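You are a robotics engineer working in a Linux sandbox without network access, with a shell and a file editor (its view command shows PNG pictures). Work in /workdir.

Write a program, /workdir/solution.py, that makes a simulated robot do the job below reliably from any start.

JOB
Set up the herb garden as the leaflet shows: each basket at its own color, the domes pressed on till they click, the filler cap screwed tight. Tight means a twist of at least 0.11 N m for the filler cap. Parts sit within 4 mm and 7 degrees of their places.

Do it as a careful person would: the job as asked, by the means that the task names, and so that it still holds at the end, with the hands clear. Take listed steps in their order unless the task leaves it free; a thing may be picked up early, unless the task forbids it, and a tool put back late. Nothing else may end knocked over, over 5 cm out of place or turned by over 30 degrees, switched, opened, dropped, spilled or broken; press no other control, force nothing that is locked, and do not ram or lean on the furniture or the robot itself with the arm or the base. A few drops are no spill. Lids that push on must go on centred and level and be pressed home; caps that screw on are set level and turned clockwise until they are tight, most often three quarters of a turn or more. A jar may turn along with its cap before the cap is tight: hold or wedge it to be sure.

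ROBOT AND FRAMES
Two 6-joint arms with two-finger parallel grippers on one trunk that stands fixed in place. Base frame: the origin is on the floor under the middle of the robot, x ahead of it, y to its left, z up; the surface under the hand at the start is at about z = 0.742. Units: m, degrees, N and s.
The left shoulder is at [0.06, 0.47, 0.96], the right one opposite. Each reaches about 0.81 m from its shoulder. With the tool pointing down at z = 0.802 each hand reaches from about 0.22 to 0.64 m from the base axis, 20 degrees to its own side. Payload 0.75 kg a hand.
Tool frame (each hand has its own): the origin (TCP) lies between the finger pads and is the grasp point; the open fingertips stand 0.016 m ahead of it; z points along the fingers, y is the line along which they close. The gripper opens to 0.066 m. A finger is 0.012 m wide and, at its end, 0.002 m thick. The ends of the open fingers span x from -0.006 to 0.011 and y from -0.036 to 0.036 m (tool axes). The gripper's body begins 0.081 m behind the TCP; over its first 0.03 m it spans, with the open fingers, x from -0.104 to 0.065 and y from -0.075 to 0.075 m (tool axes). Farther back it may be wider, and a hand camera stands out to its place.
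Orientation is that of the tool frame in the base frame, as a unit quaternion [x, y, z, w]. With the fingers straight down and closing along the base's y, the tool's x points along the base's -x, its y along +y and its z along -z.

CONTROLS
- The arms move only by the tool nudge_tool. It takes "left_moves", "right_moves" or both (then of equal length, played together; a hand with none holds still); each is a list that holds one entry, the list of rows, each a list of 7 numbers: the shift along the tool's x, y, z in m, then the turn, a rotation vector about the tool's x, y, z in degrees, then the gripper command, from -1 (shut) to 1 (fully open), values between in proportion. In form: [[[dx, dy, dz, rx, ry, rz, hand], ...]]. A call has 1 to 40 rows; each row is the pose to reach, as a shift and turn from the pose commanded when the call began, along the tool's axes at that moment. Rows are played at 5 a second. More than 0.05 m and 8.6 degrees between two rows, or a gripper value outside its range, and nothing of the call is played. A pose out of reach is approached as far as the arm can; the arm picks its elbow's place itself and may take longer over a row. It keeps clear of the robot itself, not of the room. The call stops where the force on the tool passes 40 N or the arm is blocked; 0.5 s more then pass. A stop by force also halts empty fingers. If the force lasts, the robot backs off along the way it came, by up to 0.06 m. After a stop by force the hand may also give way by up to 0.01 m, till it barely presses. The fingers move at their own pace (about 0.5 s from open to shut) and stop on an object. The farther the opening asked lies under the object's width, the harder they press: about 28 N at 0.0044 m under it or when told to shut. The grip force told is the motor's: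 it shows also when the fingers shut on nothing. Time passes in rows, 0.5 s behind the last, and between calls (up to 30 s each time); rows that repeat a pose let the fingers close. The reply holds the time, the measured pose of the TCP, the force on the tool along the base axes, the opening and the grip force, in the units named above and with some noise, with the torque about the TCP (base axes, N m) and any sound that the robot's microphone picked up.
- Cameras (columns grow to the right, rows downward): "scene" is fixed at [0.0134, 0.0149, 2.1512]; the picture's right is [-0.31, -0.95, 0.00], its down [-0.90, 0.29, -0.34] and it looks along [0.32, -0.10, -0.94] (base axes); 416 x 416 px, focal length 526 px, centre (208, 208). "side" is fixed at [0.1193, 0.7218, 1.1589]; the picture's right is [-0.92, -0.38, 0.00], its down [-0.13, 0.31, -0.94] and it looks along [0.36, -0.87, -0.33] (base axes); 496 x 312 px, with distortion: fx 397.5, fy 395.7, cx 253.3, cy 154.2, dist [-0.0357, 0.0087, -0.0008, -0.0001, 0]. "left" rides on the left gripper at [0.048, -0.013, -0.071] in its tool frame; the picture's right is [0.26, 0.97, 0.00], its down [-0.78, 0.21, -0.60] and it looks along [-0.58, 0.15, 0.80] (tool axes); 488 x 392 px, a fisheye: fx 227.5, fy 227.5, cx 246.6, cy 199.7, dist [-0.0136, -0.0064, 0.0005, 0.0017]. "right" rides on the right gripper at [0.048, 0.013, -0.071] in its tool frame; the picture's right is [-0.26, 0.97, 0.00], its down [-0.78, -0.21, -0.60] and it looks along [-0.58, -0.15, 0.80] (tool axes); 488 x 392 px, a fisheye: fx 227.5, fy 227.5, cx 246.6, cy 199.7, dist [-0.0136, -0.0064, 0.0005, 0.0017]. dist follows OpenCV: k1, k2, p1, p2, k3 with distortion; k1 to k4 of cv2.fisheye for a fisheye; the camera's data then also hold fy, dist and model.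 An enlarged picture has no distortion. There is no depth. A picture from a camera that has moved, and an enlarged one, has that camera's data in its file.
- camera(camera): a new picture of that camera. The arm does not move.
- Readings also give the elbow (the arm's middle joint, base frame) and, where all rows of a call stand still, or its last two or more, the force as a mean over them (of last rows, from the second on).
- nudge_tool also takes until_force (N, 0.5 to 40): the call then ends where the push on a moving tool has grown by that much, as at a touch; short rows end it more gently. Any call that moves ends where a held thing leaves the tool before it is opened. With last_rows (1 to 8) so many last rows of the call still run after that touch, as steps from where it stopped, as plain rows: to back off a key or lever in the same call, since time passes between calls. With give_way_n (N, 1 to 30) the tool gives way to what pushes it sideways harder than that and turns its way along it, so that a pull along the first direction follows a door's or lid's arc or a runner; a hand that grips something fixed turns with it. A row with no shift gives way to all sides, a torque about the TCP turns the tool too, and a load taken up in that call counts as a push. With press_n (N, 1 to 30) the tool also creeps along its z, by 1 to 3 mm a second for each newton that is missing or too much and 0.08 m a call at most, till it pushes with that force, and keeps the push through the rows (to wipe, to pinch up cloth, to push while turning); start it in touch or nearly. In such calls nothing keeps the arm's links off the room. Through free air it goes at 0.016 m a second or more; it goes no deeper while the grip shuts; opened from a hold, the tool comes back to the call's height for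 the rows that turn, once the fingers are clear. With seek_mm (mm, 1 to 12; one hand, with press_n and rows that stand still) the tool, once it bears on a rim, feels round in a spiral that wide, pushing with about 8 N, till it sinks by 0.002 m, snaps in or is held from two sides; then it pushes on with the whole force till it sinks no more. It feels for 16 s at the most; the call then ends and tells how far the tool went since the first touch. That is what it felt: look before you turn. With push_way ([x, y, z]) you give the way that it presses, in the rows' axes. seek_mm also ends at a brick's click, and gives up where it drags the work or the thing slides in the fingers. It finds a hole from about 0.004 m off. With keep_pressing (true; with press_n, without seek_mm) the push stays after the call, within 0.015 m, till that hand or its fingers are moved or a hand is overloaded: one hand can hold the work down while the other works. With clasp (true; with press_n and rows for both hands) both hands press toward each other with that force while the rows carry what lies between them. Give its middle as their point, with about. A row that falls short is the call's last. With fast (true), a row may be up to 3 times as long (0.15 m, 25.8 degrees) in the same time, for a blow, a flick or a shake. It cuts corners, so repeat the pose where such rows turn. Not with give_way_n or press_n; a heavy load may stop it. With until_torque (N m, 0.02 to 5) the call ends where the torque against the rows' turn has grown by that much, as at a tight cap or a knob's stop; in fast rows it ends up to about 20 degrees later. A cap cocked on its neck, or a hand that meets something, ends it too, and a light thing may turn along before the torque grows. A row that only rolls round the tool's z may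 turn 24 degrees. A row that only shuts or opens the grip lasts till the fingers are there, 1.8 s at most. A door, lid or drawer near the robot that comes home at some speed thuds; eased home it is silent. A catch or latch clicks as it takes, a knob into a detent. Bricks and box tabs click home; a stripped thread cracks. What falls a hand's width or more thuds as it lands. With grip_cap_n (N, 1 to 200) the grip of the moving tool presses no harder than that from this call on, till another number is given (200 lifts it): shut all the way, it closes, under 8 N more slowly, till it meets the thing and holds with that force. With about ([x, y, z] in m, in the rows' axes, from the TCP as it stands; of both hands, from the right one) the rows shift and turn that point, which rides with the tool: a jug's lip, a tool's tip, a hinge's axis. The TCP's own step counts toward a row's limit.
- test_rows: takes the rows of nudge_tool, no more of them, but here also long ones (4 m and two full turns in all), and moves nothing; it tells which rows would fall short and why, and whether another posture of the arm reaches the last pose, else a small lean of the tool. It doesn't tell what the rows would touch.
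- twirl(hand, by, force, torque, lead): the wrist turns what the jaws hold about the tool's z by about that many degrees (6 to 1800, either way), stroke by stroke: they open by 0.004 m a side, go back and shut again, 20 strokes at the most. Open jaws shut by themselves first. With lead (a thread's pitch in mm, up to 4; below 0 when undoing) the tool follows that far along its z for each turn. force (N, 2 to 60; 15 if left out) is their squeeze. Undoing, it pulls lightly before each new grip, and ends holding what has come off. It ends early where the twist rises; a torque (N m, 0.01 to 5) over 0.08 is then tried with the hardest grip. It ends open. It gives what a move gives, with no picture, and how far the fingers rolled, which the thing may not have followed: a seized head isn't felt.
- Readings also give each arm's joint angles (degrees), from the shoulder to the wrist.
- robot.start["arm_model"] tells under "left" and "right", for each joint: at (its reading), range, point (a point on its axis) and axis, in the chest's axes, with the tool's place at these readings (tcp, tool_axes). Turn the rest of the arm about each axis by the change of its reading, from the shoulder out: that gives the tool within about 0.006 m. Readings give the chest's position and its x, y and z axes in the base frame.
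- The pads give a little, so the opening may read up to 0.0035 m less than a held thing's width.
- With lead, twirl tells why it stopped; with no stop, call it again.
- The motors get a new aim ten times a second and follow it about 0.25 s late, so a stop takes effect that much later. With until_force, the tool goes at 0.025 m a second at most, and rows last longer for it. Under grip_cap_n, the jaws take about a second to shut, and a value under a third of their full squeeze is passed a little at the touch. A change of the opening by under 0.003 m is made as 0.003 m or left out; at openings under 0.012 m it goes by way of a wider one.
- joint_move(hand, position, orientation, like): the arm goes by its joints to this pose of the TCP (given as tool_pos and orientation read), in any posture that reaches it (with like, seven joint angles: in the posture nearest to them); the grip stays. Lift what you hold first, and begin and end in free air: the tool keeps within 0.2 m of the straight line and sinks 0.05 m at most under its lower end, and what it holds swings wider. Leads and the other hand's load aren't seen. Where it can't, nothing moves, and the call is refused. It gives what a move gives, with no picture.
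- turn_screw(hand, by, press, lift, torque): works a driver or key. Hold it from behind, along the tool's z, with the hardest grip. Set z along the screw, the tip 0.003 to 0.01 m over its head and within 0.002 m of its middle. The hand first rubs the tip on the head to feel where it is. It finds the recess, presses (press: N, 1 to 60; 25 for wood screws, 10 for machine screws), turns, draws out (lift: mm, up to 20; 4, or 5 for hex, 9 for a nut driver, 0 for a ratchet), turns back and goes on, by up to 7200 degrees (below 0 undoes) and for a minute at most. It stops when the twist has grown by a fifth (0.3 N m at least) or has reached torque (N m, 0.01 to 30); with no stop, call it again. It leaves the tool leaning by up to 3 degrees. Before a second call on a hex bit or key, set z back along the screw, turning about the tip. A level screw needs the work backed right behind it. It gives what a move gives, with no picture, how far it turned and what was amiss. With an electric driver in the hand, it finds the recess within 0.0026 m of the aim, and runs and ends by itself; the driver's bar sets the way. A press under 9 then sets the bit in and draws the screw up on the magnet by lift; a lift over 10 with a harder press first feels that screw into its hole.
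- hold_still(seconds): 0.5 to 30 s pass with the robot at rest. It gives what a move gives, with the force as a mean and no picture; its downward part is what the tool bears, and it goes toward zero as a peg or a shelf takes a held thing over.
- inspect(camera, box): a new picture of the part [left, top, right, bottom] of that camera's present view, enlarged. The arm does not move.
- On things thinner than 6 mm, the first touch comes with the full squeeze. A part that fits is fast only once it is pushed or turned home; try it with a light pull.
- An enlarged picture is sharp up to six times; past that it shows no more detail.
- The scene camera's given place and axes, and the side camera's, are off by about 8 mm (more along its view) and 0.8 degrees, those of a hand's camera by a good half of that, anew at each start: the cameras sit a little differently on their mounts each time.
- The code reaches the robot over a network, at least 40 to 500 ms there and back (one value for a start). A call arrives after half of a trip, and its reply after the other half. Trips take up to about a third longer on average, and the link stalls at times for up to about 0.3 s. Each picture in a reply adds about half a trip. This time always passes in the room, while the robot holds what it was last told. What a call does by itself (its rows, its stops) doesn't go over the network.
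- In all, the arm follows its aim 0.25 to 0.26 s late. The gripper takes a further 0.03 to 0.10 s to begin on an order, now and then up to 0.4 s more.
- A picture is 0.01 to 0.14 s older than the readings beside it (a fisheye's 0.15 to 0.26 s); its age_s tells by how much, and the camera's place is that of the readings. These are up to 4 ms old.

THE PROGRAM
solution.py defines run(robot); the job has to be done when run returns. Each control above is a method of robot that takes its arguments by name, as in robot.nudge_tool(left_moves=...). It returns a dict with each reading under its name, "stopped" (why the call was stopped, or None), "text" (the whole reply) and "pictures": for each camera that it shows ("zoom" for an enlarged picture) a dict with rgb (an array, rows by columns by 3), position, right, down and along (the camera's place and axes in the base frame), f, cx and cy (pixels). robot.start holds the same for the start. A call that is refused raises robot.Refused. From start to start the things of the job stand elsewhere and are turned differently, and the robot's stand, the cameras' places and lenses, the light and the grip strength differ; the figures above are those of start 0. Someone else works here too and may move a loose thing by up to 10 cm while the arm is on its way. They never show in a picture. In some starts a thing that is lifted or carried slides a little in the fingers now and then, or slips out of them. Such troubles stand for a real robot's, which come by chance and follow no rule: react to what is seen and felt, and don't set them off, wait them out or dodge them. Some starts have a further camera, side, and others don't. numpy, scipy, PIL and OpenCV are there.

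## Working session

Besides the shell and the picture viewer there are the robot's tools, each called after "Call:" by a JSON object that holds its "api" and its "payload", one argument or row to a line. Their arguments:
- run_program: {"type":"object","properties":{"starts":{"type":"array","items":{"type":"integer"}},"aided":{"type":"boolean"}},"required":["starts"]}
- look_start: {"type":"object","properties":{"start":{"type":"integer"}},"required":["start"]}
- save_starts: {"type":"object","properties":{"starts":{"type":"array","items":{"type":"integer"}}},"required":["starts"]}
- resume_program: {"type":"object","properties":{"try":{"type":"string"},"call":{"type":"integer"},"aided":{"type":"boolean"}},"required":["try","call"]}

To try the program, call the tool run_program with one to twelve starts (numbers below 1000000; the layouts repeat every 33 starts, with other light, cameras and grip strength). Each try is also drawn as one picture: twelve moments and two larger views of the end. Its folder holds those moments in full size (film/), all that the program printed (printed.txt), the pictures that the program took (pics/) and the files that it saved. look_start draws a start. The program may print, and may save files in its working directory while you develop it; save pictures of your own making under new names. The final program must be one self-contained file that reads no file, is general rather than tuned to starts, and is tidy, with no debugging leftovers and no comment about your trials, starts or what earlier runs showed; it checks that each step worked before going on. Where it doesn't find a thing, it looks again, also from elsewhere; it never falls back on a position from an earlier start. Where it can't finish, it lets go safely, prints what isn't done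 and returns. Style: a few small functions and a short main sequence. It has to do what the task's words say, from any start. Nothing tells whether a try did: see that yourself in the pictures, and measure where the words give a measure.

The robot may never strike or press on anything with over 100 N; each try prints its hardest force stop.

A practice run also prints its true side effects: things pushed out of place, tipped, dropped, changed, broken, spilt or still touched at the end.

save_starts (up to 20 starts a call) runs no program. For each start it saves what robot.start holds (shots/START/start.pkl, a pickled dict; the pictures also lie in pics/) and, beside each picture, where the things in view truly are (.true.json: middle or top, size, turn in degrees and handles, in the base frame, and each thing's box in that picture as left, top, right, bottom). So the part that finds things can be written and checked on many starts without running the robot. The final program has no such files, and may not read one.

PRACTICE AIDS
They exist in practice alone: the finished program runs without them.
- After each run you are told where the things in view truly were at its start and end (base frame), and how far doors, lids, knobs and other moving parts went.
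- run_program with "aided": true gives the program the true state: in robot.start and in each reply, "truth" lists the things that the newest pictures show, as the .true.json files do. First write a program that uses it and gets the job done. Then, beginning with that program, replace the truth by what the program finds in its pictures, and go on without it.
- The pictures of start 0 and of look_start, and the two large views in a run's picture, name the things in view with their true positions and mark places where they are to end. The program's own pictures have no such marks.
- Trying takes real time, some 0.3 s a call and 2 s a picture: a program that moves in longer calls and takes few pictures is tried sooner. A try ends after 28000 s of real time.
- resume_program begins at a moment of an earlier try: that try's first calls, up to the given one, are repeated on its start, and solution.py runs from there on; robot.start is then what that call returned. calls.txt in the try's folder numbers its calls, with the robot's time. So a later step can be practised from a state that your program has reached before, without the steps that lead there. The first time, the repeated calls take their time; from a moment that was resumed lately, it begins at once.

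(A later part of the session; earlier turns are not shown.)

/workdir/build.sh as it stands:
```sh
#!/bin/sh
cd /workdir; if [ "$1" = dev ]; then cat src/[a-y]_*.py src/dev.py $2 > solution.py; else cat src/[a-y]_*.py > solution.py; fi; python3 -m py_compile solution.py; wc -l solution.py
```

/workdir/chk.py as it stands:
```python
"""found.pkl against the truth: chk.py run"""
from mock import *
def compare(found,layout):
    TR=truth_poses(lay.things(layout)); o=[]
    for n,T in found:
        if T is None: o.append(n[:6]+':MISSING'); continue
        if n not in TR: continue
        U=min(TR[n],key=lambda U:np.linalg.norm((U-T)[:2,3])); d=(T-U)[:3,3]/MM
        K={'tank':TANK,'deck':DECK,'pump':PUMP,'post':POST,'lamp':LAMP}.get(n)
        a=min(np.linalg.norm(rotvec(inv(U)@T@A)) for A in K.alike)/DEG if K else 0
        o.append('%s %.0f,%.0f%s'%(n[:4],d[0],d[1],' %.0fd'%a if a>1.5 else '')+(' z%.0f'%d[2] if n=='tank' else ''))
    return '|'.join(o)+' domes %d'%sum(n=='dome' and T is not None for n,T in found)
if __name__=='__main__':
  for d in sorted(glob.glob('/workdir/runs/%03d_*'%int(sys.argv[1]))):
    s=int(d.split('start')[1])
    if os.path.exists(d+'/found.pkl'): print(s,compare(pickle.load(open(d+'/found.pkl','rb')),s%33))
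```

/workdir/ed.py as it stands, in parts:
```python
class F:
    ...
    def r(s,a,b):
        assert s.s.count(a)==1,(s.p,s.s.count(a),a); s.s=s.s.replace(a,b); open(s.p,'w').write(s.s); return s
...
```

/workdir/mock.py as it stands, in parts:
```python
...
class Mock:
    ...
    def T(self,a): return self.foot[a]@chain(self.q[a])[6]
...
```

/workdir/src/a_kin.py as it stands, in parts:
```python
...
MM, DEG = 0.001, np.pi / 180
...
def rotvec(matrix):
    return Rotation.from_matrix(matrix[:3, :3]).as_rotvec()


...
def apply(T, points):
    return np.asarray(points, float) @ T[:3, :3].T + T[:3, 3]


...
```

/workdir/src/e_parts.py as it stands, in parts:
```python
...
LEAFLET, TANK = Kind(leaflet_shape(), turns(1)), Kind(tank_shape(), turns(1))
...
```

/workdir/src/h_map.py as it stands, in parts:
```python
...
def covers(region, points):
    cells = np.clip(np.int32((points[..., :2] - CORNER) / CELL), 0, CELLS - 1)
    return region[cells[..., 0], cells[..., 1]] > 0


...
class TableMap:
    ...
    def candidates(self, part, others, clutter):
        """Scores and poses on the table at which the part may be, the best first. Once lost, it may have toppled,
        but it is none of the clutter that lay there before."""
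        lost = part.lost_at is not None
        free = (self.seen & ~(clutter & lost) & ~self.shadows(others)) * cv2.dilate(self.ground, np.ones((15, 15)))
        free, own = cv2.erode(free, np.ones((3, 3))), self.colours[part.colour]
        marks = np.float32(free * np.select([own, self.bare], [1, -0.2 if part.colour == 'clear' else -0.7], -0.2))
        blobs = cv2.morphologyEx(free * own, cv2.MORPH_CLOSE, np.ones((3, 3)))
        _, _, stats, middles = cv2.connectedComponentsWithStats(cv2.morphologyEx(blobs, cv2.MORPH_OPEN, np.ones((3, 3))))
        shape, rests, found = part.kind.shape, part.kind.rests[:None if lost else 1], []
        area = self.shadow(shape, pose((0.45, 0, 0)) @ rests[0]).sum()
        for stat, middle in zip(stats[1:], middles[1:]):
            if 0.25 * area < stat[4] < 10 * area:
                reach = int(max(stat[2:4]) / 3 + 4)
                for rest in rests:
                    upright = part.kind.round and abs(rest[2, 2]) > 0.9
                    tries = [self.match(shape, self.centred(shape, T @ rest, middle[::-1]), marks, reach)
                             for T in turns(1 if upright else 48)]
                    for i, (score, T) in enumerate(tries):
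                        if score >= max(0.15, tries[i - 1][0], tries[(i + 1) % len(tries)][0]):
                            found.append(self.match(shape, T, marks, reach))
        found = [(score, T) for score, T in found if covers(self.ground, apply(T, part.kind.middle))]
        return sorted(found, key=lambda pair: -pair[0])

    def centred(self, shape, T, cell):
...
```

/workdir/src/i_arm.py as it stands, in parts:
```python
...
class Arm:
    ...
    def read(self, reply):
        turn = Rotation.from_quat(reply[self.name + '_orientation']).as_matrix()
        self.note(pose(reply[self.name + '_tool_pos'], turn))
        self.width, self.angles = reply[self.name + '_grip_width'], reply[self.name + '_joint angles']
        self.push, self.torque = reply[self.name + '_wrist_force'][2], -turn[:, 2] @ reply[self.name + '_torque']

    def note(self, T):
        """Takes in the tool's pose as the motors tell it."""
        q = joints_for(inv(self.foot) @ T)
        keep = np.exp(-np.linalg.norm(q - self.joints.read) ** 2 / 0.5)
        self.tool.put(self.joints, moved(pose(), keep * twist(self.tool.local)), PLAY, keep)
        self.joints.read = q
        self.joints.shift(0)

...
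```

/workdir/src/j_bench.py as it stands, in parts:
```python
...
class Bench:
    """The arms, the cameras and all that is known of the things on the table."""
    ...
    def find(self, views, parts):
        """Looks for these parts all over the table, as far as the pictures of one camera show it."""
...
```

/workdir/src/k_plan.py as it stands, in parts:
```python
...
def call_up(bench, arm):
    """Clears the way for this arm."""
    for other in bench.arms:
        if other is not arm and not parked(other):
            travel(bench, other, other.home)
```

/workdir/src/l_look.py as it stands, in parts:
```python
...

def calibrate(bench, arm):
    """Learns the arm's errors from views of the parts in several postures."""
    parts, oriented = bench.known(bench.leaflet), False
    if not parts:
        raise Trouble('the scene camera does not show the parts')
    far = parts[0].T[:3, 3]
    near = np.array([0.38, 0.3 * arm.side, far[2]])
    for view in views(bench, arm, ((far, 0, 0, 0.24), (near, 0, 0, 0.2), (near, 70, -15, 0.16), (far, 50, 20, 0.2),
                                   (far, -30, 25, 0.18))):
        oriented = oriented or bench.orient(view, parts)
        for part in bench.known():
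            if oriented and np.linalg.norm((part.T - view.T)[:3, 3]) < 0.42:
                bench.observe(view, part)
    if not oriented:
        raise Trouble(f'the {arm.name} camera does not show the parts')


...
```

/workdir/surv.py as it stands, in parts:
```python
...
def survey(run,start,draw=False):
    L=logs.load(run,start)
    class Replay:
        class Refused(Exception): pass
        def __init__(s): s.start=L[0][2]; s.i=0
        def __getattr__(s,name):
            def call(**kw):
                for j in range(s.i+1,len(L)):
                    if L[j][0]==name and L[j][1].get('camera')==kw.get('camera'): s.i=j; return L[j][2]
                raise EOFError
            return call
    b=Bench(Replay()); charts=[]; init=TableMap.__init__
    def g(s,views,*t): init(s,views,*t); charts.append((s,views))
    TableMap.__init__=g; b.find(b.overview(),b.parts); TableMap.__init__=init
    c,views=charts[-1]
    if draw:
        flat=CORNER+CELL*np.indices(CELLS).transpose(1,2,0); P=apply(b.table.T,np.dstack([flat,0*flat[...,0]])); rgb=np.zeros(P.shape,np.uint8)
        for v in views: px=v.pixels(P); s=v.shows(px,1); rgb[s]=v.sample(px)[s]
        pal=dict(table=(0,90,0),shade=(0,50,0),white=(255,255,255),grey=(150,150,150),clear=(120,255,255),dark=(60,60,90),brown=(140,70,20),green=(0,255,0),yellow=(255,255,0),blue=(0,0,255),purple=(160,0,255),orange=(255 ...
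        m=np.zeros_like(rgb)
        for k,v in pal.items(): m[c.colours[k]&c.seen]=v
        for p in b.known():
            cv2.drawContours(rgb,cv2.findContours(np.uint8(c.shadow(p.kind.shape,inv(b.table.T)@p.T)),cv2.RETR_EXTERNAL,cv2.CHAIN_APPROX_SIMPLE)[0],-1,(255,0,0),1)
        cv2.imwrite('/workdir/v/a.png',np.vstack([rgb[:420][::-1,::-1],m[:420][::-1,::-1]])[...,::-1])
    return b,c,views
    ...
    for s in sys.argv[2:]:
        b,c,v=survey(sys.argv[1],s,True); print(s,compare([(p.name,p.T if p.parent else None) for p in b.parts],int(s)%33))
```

```bash
cd /workdir && cat > t.py <<'E'
from ed import F
F('h_map').r("""        found = [(score, T) for score, T in found if covers(self.ground, apply(T, part.kind.middle))]
""","""        found = [(score, T) for score, T in found if covers(self.ground, apply(T, part.kind.middle))
                 and (part.kind is not LEAFLET or T[0, 1] > 0.5)]  # a leaflet faces its reader
""")
F('l_look').r("""        calibrate(bench, arm)
    bench.find(overview, [""","""        calibrate(bench, arm)
    call_up(bench, None)
    bench.find(overview, [""")
s=open('surv.py').read()
s=s.replace("b=Bench(Replay()); charts=[]","b=Bench(Replay()); [a.note(a.home) for a in b.arms]; charts=[]")
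s=s.replace("print(s,compare(","print(s,'LEAF',np.round(b.leaflet.T[:2,3]*1000),round(rotvec(b.leaflet.T)[2]/DEG),compare(")
open('surv.py','w').write(s)
E
python3 t.py; cat ed.py; cat mock.py | head -20; (python3 surv.py 21 54 55 56 57 58 59 60 61 > a1.txt 2>&1 & python3 surv.py 20 46 47 48 49 50 51 52 53 > a2.txt 2>&1; wait); cat a1.txt a2.txt | cut -c1-260
```

```text
class F:
    def __init__(s,name): s.p='/workdir/src/'+name+'.py'; s.s=open(s.p).read()
    def r(s,a,b):
        assert s.s.count(a)==1,(s.p,s.s.count(a),a); s.s=s.s.replace(a,b); open(s.p,'w').write(s.s); return s
    def between(s,a,b,new):
        i=s.s.index(a); j=s.s.index(b,i) if b else len(s.s); s.s=s.s[:i]+new+s.s[j:]; open(s.p,'w').write(s.s); return s
"""kinematic mock: ideal arms, faked perception"""
import os; os.environ["OPENBLAS_NUM_THREADS"]="1"; os.environ["OMP_NUM_THREADS"]="1"
import glob, sys, pickle, lay, time, traceback
for _f in sorted(glob.glob('/workdir/src/[a-y]_*.py')): exec(compile(open(_f).read(),_f,'exec'))
np.set_printoptions(precision=2,suppress=True,linewidth=220)
def truth_poses(things):
    out={}
    for t in things:
        n=t['name']; key={'herb garden tank':'tank','garden pump':'pump','herb garden deck':'deck','peat sponge':'sponge','lamp post':'post','grow lamp':'lamp','filler cap':'filler cap'}.get(n,n.replace(' pod',''))
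        T=pose((*t['centre'][:2],t['foot_top_z'][0]),Z*t['yaw']*DEG)
        if key=='tank': T=T@pose((0,-.0125,0))
        if key=='post': T=T@POST.rests[0]
        out.setdefault(key,[]).append(T)
    return out
class Mock:
    class Refused(Exception): pass
    def __init__(self,i):
        self.start=pickle.load(open(f'/workdir/shots/{i}/start.pkl','rb')); s=self.start; self.t=0; self.n=0; self.p=0
        self.cmd={a:pose(s[a+'_tool_pos'],Rotation.from_quat(s[a+'_orientation']).as_matrix()) for a in ('left','right')}
        self.mount={a:inv(self.cmd[a])@View(s['pictures'][a],None).given for a in self.cmd}
54 LEAF [709. -54.] -90 tank 5,-4 z-2|deck 5,-3|lamp 6,-5|post 4,-5|blue 5,-5|gree 4,-4|oran 4,-4|purp 4,-4|yell 5,-3|fill 4,-5|pump 5,-5|spon 6,-4|spon 5,-3|spon 6,-4|spon 5,-2|spon 4,-5 domes 5
55 LEAF [644. -51.] -89 tank -1,-6 z1|deck -0,-5|lamp -2,-8|post -3,-7|blue -3,-6|gree -2,-6|oran -1,-6|purp -2,-6|yell -1,-6|fill -2,-8|pump -3,-8|spon -2,-6|spon -2,-7|spon 1,-7|spon -3,-8|spon -1,-8 domes 5
56 LEAF [639. -32.] -83 tank -15,5 z-1|deck -16,8|lamp -18,2|post -20,3|blue -19,5|gree -18,5|oran -18,6|purp -18,5|yell -16,6|fill -18,3|pump -20,3|spon -12,5|spon -18,4|spon -14,4|spon -18,4|spon -14,6 domes 5
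57 LEAF [ 663. -107.] -90 tank 22,2 z8|deck 18,3|lamp 28,1|post 27,-1|blue 25,-0|gree 24,-1|oran 22,1|purp 24,1|yell 21,2|fill 27,1|pump 28,-0|spon 23,5|spon 25,3|spon 22,1|spon 25,-0|spon 22,5 domes 5
58 LEAF [647. -86.] -91 tank 2,1 z-9|deck 2,2|lamp 2,1|post 1,1|blue 2,1|gree 2,1|oran 2,1|purp 2,1|yell 2,2|fill 2,1|pump 2,1 2d|spon 2,1|spon 1,1|spon 2,2|spon 1,1|spon 2,1 domes 5
59 LEAF [650. -56.] -87 tank 5,-0 z8|deck 6,3|lamp 5,-3|post 3,-2|blue 4,-2|gree 4,-1|oran 4,0|purp 4,-0|yell 5,1|fill 5,-2|pump 5,-2|spon 7,0|spon 3,-2|spon 7,1|spon 7,2|spon 5,-1 domes 5
60 LEAF [659.  33.] -83 tank -4,7 z7|deck -5,8|lamp -6,4|post -5,5|blue -6,5|gree -6,6|oran -6,6|purp -6,6|yell -6,7|fill -6,5|pump -4,6|spon -5,7|spon -5,5|spon -4,6|spon -4,8|spon -5,5 domes 5
61 LEAF [626.  62.] -77 tank -7,-14 z10|deck -11,-15|lamp -5,-17|post -7,-21|blue -10,-21|gree -10,-20|oran -11,-17|purp -10,-19|yell -10,-16|fill -6,-19|pump -8,-19|spon -10,-16|spon -9,-18|spon -9,-16|spon -7,-18|spon -7,-18 domes 5
46 LEAF [ 634. -138.] -99 tank -2,-0 z-4|deck -0,4|lamp -4,-2|post -5,-1|blue -5,-0|gree -5,-1|oran -4,1|purp -4,2|yell -3,3|fill -3,1|pump -4,1|spon -2,-1|spon -2,-1|spon -0,-0|spon -5,1|spon -3,-1 domes 5
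47 LEAF [ 602. -126.] -90 tank -12,-1 z-1|deck -16,-0|lamp -12,-1|post -13,-3|blue -12,-2|gree -12,-2|orange:MISSING|purple:MISSING|yell -14,-2|fill -12,-2|pump -12,-4|spon -13,-1|spon -13,-1|spon -13,-2|spon -13,-1|sponge:MISSING domes 5
48 LEAF [695.  86.] -85 tank 13,-2 z-4|deck 12,-1|lamp 13,-6|post 10,-6|blue 11,-5|gree 10,-3|oran 11,-2|purp 11,-3|yell 11,-3|fill 12,-6|pump 11,-4|spon 12,-2|spon 11,-7|spon 11,-4|spon 14,-4|spon 14,-1 domes 5
49 LEAF [ 744. -135.] -91 tank 16,3 z3|deck 14,5|lamp 17,1|post 15,1|blue 14,2|gree 15,1|oran 14,3|purp 15,2|yell 14,3|fill 15,2|pump 15,2|spon 14,2|spon 15,2|spon 18,3|spon 14,1|spon 16,3 domes 5
50 LEAF [679. -71.] -102 tank 1,1 z-3|deck 1,3|lamp 1,-2|post -2,-1|blue -2,0|gree -2,0|oran -1,1|purp -1,1|yell 0,2|fill -1,1|pump -0,-0|spon -4,-2|spon -1,-2|spon -0,-2|spon 3,1|spon 1,1 domes 5
51 LEAF [ 752. -136.] -91 tank 2,10 z-6|deck -2,11|lamp 3,7|post 1,6|blue -0,6|gree 1,8|oran -1,8|purp 0,7|yell 0,9|fill 1,8|pump 1,5|spon 2,6|spon 3,11|spon 1,8|spon 2,6|spon 3,9 domes 5
52 LEAF [ 663. -120.] -89 tank 21,6 z5|deck 18,9|lamp 23,5|post 22,4|blue 20,5|gree 19,5|oran 18,6|purp 19,5|yell 19,6|fill 20,5|pump 21,4|spon 20,7|spon 19,6|spon 19,5|spon 20,4|spon 20,4 domes 5
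53 LEAF [607. 141.] -93 tank -0,-12 z6|deck 1,-12|lamp -1,-15|post -3,-14|blue -2,-13|gree -2,-13|oran -2,-12|purp -2,-12|yell -1,-12|fill -2,-14|pump -2,-13|spon -1,-12|spon -1,-13|spon -1,-13|spon -2,-13|spon -2,-12 domes 5
```

```bash
cd /workdir && cat mockall.sh && timeout 570 sh mockall.sh 2>&1 | tail -40 | cut -c1-200
```

```text
cd /workdir; (python3 mock.py $(seq 0 16) > v/m1.txt 2>&1 &  python3 mock.py $(seq 17 32) > v/m2.txt 2>&1; wait); cat v/m1.txt v/m2.txt | sed 's/ calls.*cpu//' | cut -c1-260 | head -45
    arm.line(T, push)
    ~~~~~~~~^^^^^^^^^
  File "<string>", line 31, in line
TypeError: Arm.line() got multiple values for argument 'push'
Traceback (most recent call last):
  File "/workdir/src/m_handle.py", line 150, in enter
    if lower(bench, arm, seat.T @ poses[:1])[0] < kind.play:
       ~~~~~^^^^^^^^^^^^^^^^^^^^^^^^^^^^^^^^
  File "/workdir/src/m_handle.py", line 100, in lower
    arm.line(T, push)
    ~~~~~~~~^^^^^^^^^
  File "<string>", line 31, in line
TypeError: Arm.line() got multiple values for argument 'push'
Traceback (most recent call last):
  File "/workdir/src/m_handle.py", line 150, in enter
    if lower(bench, arm, seat.T @ poses[:1])[0] < kind.play:
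       ~~~~~^^^^^^^^^^^^^^^^^^^^^^^^^^^^^^^^
  File "/workdir/src/m_handle.py", line 100, in lower
    arm.line(T, push)
    ~~~~~~~~^^^^^^^^^
  File "<string>", line 31, in line
TypeError: Arm.line() got multiple values for argument 'push'
Traceback (most recent call last):
  File "/workdir/src/m_handle.py", line 150, in enter
    if lower(bench, arm, seat.T @ poses[:1])[0] < kind.play:
       ~~~~~^^^^^^^^^^^^^^^^^^^^^^^^^^^^^^^^
  File "/workdir/src/m_handle.py", line 100, in lower
    arm.line(T, push)
    ~~~~~~~~^^^^^^^^^
  File "<string>", line 31, in line
TypeError: Arm.line() got multiple values for argument 'push'
Traceback (most recent call last):
  File "/workdir/src/m_handle.py", line 150, in enter
    if lower(bench, arm, seat.T @ poses[:1])[0] < kind.play:
       ~~~~~^^^^^^^^^^^^^^^^^^^^^^^^^^^^^^^^
  File "/workdir/src/m_handle.py", line 100, in lower
    arm.line(T, push)
    ~~~~~~~~^^^^^^^^^
  File "<string>", line 31, in line
TypeError: Arm.line() got multiple values for argument 'push'
```

```bash
cd /workdir && sed -n 20,200p mock.py; cat src/dev.py
```

```text
        self.mount={a:inv(self.cmd[a])@View(s['pictures'][a],None).given for a in self.cmd}
        self.foot={a:pose((.06,y,.96)) for a,y in (('left',.47),('right',-.47))}
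        self.q={a:joints_for(inv(self.foot[a])@self.cmd[a]) for a in self.cmd}; self.w={a:.066 for a in self.cmd}; self.stop_w={a:0 for a in self.cmd}
    def T(self,a): return self.foot[a]@chain(self.q[a])[6]
    def go(self,a,T):
        c=joints_for(inv(self.foot[a])@T); assert np.isfinite(c).all(),'command out of reach'
        g=weight(chain(c)); mid=c-LAG[:,0]-LAG[:,1]*g; band=LAG[:,2]+LAG[:,3]*abs(g)
        self.q[a]=np.clip(self.q[a],mid-band,mid+band); self.cmd[a]=T
    def reply(self):
        r={'stopped':None,'text':'','t':self.t}; self.n+=1
        for a in self.cmd:
            T=self.T(a); r.update({a+'_tool_pos':T[:3,3].round(4).tolist(),a+'_orientation':Rotation.from_matrix(T[:3,:3]).as_quat().round(3).tolist(),a+'_grip_width':max(self.w[a],self.stop_w[a]),a+'_wrist_force':[0,0,0],a+'_torque':[0,0,0],a+'_joint angles':[0]*7})
        return r
    def nudge_tool(self,**k):
        for a in self.cmd:
            if a+'_moves' in k:
                S=self.cmd[a]; last=pose(); assert len(k[a+'_moves'][0])<=40
                for row in k[a+'_moves'][0]:
                    D=pose(row[:3],np.radians(row[3:6])); d=twist(inv(last)@D); last=D
                    if np.linalg.norm(d[:3])>.05 or np.linalg.norm(d[3:])>8.6*DEG or abs(row[6])>1: raise self.Refused(str(d))
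                    self.go(a,S@D); self.w[a]=.033*(row[6]+1); self.t+=.2
        self.t+=.8; return self.reply()
    def joint_move(self,hand,position,orientation,like): self.go(hand,pose(position,Rotation.from_quat(orientation).as_matrix())); return self.reply()
    def camera(self,camera):
        p=dict(self.start['pictures'][camera]); self.p+=1; self.t+=.4
        if camera in self.cmd:
            C=self.T(camera)@self.mount[camera]; p.update(position=C[:3,3],right=C[:3,0],down=C[:3,1],along=C[:3,2])
        return {'pictures':{camera:p},'text':''}
    def inspect(self,camera,box): return {'pictures':{'zoom':self.camera(camera)['pictures'][camera]},'text':''}
if __name__=='__main__':
    exec(open('/workdir/mock_patch.py').read())
    for i in map(int,sys.argv[1:]):
        R=Mock(i); TR=truth_poses(lay.things(i)); t0=time.time(); LAYOUT=i
        try: run(R)
        except Exception: traceback.print_exc(limit=-3)
        print('layout',i,'t %.0f calls %d pics %d cpu %.0f'%(R.t,R.n,R.p,time.time()-t0))


import pickle as _pickle, time as _time
np.set_printoptions(precision=2, suppress=True, linewidth=220)
_LOG = open('dev.txt', 'w', buffering=1); _NOW = {'t': 0, 'n': 0, 'p': 0}
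def log(*a): print('%4d %4.0f p%d' % (_NOW['n'], _NOW['t'], _NOW['p']), *a, file=_LOG)
class Recorder:
    """dev only: logs every call and reply"""
    def __init__(self, robot):
        self._r = robot; self.start = robot.start; self.Refused = robot.Refused
        self._f = open('log.pkl', 'wb')
        _pickle.dump(('start', {}, robot.start), self._f)
    def __getattr__(self, name):
        def call(**kw):
            r = getattr(self._r, name)(**kw)
            _NOW['n'] += 1; _NOW['t'] = r.get('t', _NOW['t']); _NOW['p'] += bool(r.get('pictures')); _NOW['r'] = r
            if r.get('truth'): _NOW['truth'] = r['truth']
            _pickle.dump((name, kw, r), self._f); self._f.flush()
            if not r.get('pictures'):
                for l in r['text'].split('\n'):
                    if l and not l.startswith(('t:', 'left_', 'right_', 'chest', 'left joints', 'right joints')): log('   TEXT', l)
            return r
        return call
_U6 = np.array([MM] * 3 + [DEG] * 3); _FITS = open('fits.pkl', 'wb')
def _wrap(owner, name, after):
    f = owner[name] if isinstance(owner, dict) else getattr(owner, name)
    def g(*a, **k):
        r = f(*a, **k); after(r, *a, **k); return r
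    owner.__setitem__(name, g) if isinstance(owner, dict) else setattr(owner, name, g)
_accept = Bench.accept
def _acc(bench, r, *a):
    name = getattr(r.frame, 'name', '-')
    if r.count:
        log('   fit', r.view.camera.name, name, '%.2f' % r.share, r.count, 'm %.2f' % r.merit, (twist(inv(r.frame.T) @ r.view.T @ r.T) / _U6).round(1))
        _pickle.dump((r.view.number, name, r.share, r.pixels, r.found), _FITS); _FITS.flush()
    return _accept(bench, r, *a)
Bench.accept = _acc
_wrap(View, '__init__', lambda r, v, *a: setattr(v, 'number', _NOW['p']))
_wrap(Arm, 'line', lambda r, arm, T, *a, **k: log('   line', arm.name, 'miss', (arm.tool.T - T)[:3, 3] / MM, rotvec(arm.tool.T @ inv(T)) / DEG, 'F', _NOW['r'][arm.name + '_wrist_force'], 'w %.1f' % (arm.width / MM), k.get('push', a)))
_wrap(globals(), 'travel', lambda r, b, arm, T: log('   travel', arm.name, T[:3, 3], 'miss', (arm.tool.T - T)[:3, 3] / MM, 'q', (arm.joints.read / DEG).round()))
_wrap(globals(), 'plan', lambda r, b, part, goal: log('PLAN', part.name, part.T[:2, 3], r[0].name, 'tilt %.0f' % (np.arctan2(-(part.T @ r[2])[2, 0], -(part.T @ r[2])[2, 2]) / DEG), 'width', r[1].width, 'stop', None if r[3] is None else r[3][:2, 3]))
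_wrap(globals(), 'bring', lambda r, b, arm, seat: _NOW.update(seat=seat))
_wrap(globals(), 'lower', lambda r, b, arm, P, *a: log(' LOWER %.0f' % ((apply(P[-1], arm.load.kind.feet) - apply(_NOW['seat'].T, arm.load.kind.feet))[:, 2].mean() / MM), 'beside %.1f above %.1f' % (r[0] / MM, misfit(arm.load, _NOW['seat'].T)[1] / MM), (twist(inv(_NOW['seat'].T) @ arm.load.T) / _U6).round(1), a))
_wrap(globals(), 'install', lambda r, b, part, seat: r and log('PLACED', part.name, (twist(inv(seat.T) @ part.T) / _U6).round(1)))
_wrap(Trouble, '__init__', lambda r, t, *a: log('TROUBLE', *a))
_wrap(Arm, 'follow', lambda r, arm, *a, **k: k.get('push') == 4 and log('   twist %.2f F' % arm.torque, _NOW['r'][arm.name + '_wrist_force'], 'z %.1f w %.1f' % (arm.tool.T[2, 3] / MM, arm.width / MM)))
_wrap(globals(), 'stroke', lambda r, arm, cap, *a: log(' STROKE', np.int32(r), (twist(cap.local) / _U6).round(1)))
_wrap(globals(), 'label_colours', lambda r, b: log('LABELS', r))
_wrap(globals(), 'find_again', lambda r, b, part, *a: log('FOUND', part.name, getattr(part.parent, 'name', 'table'), part.middle, part.T[2, :3]))
_wrap(Arm, 'grip', lambda r, arm, *a: log('   grip', a, 'w %.1f' % (arm.width / MM), _NOW['r'][arm.name + '_grasp_force']))
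def _state(r, b, *a):
    for arm in b.arms: log('ARM', arm.name, arm.joints.zero / DEG, np.sqrt(np.diag(b.belief.cov)[arm.joints.slot]) / DEG, twist(inv(arm.foot) @ arm.shoulder.T) / _U6)
    log('table', twist(b.table.T) / _U6, 'missing', [p.name for p in b.parts if not p.parent])
    _pickle.dump([(p.name, p.T if p.parent else None) for p in b.parts], open('found.pkl', 'wb'))
_wrap(globals(), 'look_around', _state)
_OBS = open('obs.pkl', 'wb'); _ob = Bench.observe
def _observe(b, view, part):
    d = dict(p=view.number, part=b.parts.index(part), name=part.name, cam=view.camera.name, held=any(a.load is part for a in b.arms), doubt=b.doubt(view, part), jolt=part.jolt(), guess=inv(view.T) @ part.T,
             width=([round(a.width / MM) for a in b.arms if a.camera is view.camera] + [66])[0], local=view.camera.local.copy())
    ok = _ob(b, view, part); d.update(ok=ok, poses=[np.float32(inv(view.T) @ p.T) if p.located else None for p in b.parts], camT=view.T); _pickle.dump(d, _OBS); _OBS.flush(); return ok
Bench.observe = _observe
import copy as _copy
_STATES = open('states.pkl', 'wb')
def _save(b):
    F = b.belief.frames; plain = lambda o: {k: _copy.deepcopy(v) for k, v in vars(o).items() if isinstance(v, (np.ndarray, float, int))}
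    _pickle.dump((_NOW['n'], dict(frames=[(F.index(f.parent) if f.parent else None, plain(f)) for f in F], cov=b.belief.cov,
                 arms=[plain(a) for a in b.arms], top=np.packbits(b.top), clutter=np.packbits(b.clutter))), _STATES); _STATES.flush()
def _load(robot, folder, call):
    start = robot.start; robot.start = _pickle.load(open(folder + '/log.pkl', 'rb'))[2]
    b = Bench(robot); F = b.belief.frames; f = open(folder + '/states.pkl', 'rb'); n = -1
    while n != call: n, s = _pickle.load(f)
    for fr, (p, d) in zip(F, s['frames']): vars(fr).update(d); fr.parent = None if p is None else F[p]
    for a, d in zip(b.arms, s['arms']): vars(a).update({k: v for k, v in d.items() if k == 'command' or np.shape(v) == np.shape(getattr(a, k, None))})
    b.belief.cov = s['cov']; b.top = np.unpackbits(s['top']).reshape(b.top.shape)
    b.clutter = np.unpackbits(s.get('clutter', 0 * s['top'])).reshape(b.top.shape) > 0
    return b
_attempt0 = attempt
def attempt(work, bench, *a):
    _save(bench); log('STEP', a[0].name); return _attempt0(work, bench, *a)
_run = run
def run(robot):
    t = _time.process_time()
    try: _run(Recorder(robot))
    finally: log('END cpu %.0f' % (_time.process_time() - t))
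```

```bash
cd /workdir && cat mock_patch.py
```

```text
Bench.orient=lambda s,v,p: True
Bench.observe=lambda s,v,p: True
EXTRA=pickle.load(open('/workdir/extra.pkl','rb'))
def _survey(b,views,parts):
    if not parts: return
    rng=np.random.default_rng(LAYOUT); b.table.local=pose(TR['tank'][0][2,3]*Z); E=EXTRA[LAYOUT]; b.top=np.unpackbits(E['top']).reshape(b.top.shape)
    t=TR['tank'][0]; TR['leaflet']=list(E['leaflet']) or [pose(t[:3,3]+(.19,0,0),-Z*np.pi/2)]; TR['dome']=[T for T in E['dome'] if LAYOUT!=11 or T[0,3]<.68]
    for p in parts:
        if TR.get(p.name): T=TR[p.name].pop()
        else:
            while True:
                T=pose((rng.uniform(.25,.62),rng.uniform(0,.45),t[2,3]))
                if has_room(b,p,T) and all(has_room(b,p,T@pose(d)) for d in .02*np.array([X,-X,Y,-Y])): break
        p.attach(b.table,1,1,T)
Bench.find=_survey; Bench.map_table=lambda b,v:0; Bench.survey=lambda b,p:b.find(0,p)
label_colours=lambda b:('green','yellow','blue','purple','orange')
_plan=plan
def plan(b,p,g):
    t=time.time(); r=_plan(b,p,g); R.stop_w[r[0].name]=r[1].width; T=p.T@r[2]; a=np.arctan2(-T[2,0],-T[2,2])/DEG
    if os.environ.get('V') or (p.name=='deck' and r[3] is not None): print('%s %s%.0f%s'%(p.name[:4],r[0].name[0].upper(),a,'' if r[3] is None else ' STOP%.2f'%r[3][2,3]),end='|')
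    return r
def find_again(b,p,s=None): s and p.attach(s.holder,1,1,s.T); b.link.clicks=1
def free_hands(b): [setattr(a,'load',None) for a in b.arms]
_bs=best_stroke
def best_stroke(b,c):
    r=_bs(b,c); T=c.T@r[1][0]; print('STROKE %s%.0f x%d'%(r[0].name[0].upper(),np.arctan2(-T[2,0],-T[2,2])/DEG,15*len(r[1])-15),end='|'); return r
_tc=stroke
def stroke(a,c,h,s): f=_tc(a,c,h,s); c.local[2,3]=max(c.local[2,3]-(len(h)-1)*MM/8,.0107); return f+[c.local[2,3]<.0108]*2
_line=Arm.line
def line(a,*T,push=None):
    _line(a,*T,push=push)
    if push and push>10: a.link.clicks=1
Arm.line=line
_travel=travel
def travel(b,arm,goal):
    try: _travel(b,arm,goal)
    except Trouble as t:
        if os.environ.get('DBG'):
            print('\nNOWAY',arm.name,arm.tool.T[:3,3],arm.joints.read/DEG,goal[:3,3],arm.aim(goal)/DEG,'load',arm.load and arm.load.name, 'room',way_room(b,arm,[arm.joints.read,arm.aim(goal)])/MM)
            for h in (0,.03,.06,.1,.15,.2,.3): print(h,arm.aim(arm.above(goal,h))/DEG,arm.aim(arm.above(arm.tool.T,h))/DEG)
        raise
_fetch=fetch
def fetch(b,p):
    print('FETCH',p.name,end='|'); R.stop_w={k:p.kind.grips[0].width for k in R.stop_w}; return _fetch(b,p)
```

```bash
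cd /workdir && sed -i 's/^def line(a,\*T,push=None):/def line(a,T,push=None):/; s/_line(a,\*T,push=push)/_line(a,T,push)/' mock_patch.py && timeout 575 sh mockall.sh 2>&1 | tail -40 | cut -c1-200
```

```text
STROKE R-0 x210|layout 0 t 1069 17
STROKE R20 x180|layout 1 t 1047 24
deck L0 STOP0.80|STROKE R-0 x210|layout 2 t 1072 29
FETCH sponge|STROKE L-0 x210|layout 3 t 1084 22
STROKE R-0 x210|layout 4 t 1034 21
STROKE R-0 x210|layout 5 t 1038 22
STROKE R-20 x210|layout 6 t 1037 25
STROKE R0 x210|layout 7 t 988 15
STROKE L30 x120|layout 8 t 1133 22
FETCH dome|STROKE R-20 x210|layout 9 t 1021 14
STROKE R-20 x210|layout 10 t 1016 24
STROKE L40 x60|layout 11 t 1225 23
STROKE R-20 x210|layout 12 t 1053 25
STROKE R-20 x210|layout 13 t 1043 25
STROKE R20 x150|layout 14 t 1059 27
FETCH sponge|STROKE R30 x90|layout 15 t 1081 25
STROKE R0 x210|layout 16 t 1078 28
FETCH dome|STROKE R-0 x210|layout 17 t 1075 25
FETCH sponge|STROKE R-0 x210|layout 18 t 1147 28
deck L0 STOP0.74|STROKE R-0 x210|layout 19 t 1032 21
STROKE R20 x150|layout 20 t 1044 23
deck L-40 STOP0.80|STROKE R20 x180|layout 21 t 1090 26
STROKE R0 x210|layout 22 t 1056 30
STROKE R0 x210|layout 23 t 1025 21
deck L-20 STOP0.80|STROKE R-0 x210|layout 24 t 1055 22
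deck L-30 STOP0.82|STROKE R-0 x210|layout 25 t 1054 22
STROKE R-0 x210|layout 26 t 1019 22
STROKE R-0 x210|layout 27 t 1008 22
STROKE L30 x150|layout 28 t 1090 21
STROKE R20 x150|layout 29 t 1027 26
deck L0 STOP0.74|STROKE R20 x150|layout 30 t 1080 26
STROKE R-20 x210|layout 31 t 1038 25
STROKE R30 x90|layout 32 t 1064 20
```

```bash
cd /workdir && rm -rf src_029 && cp -r src src_029 && ./build.sh dev && df -h /workdir | tail -1
```

```text
2045 solution.py
/dev/vda        252G   14G   68G  18% /
```

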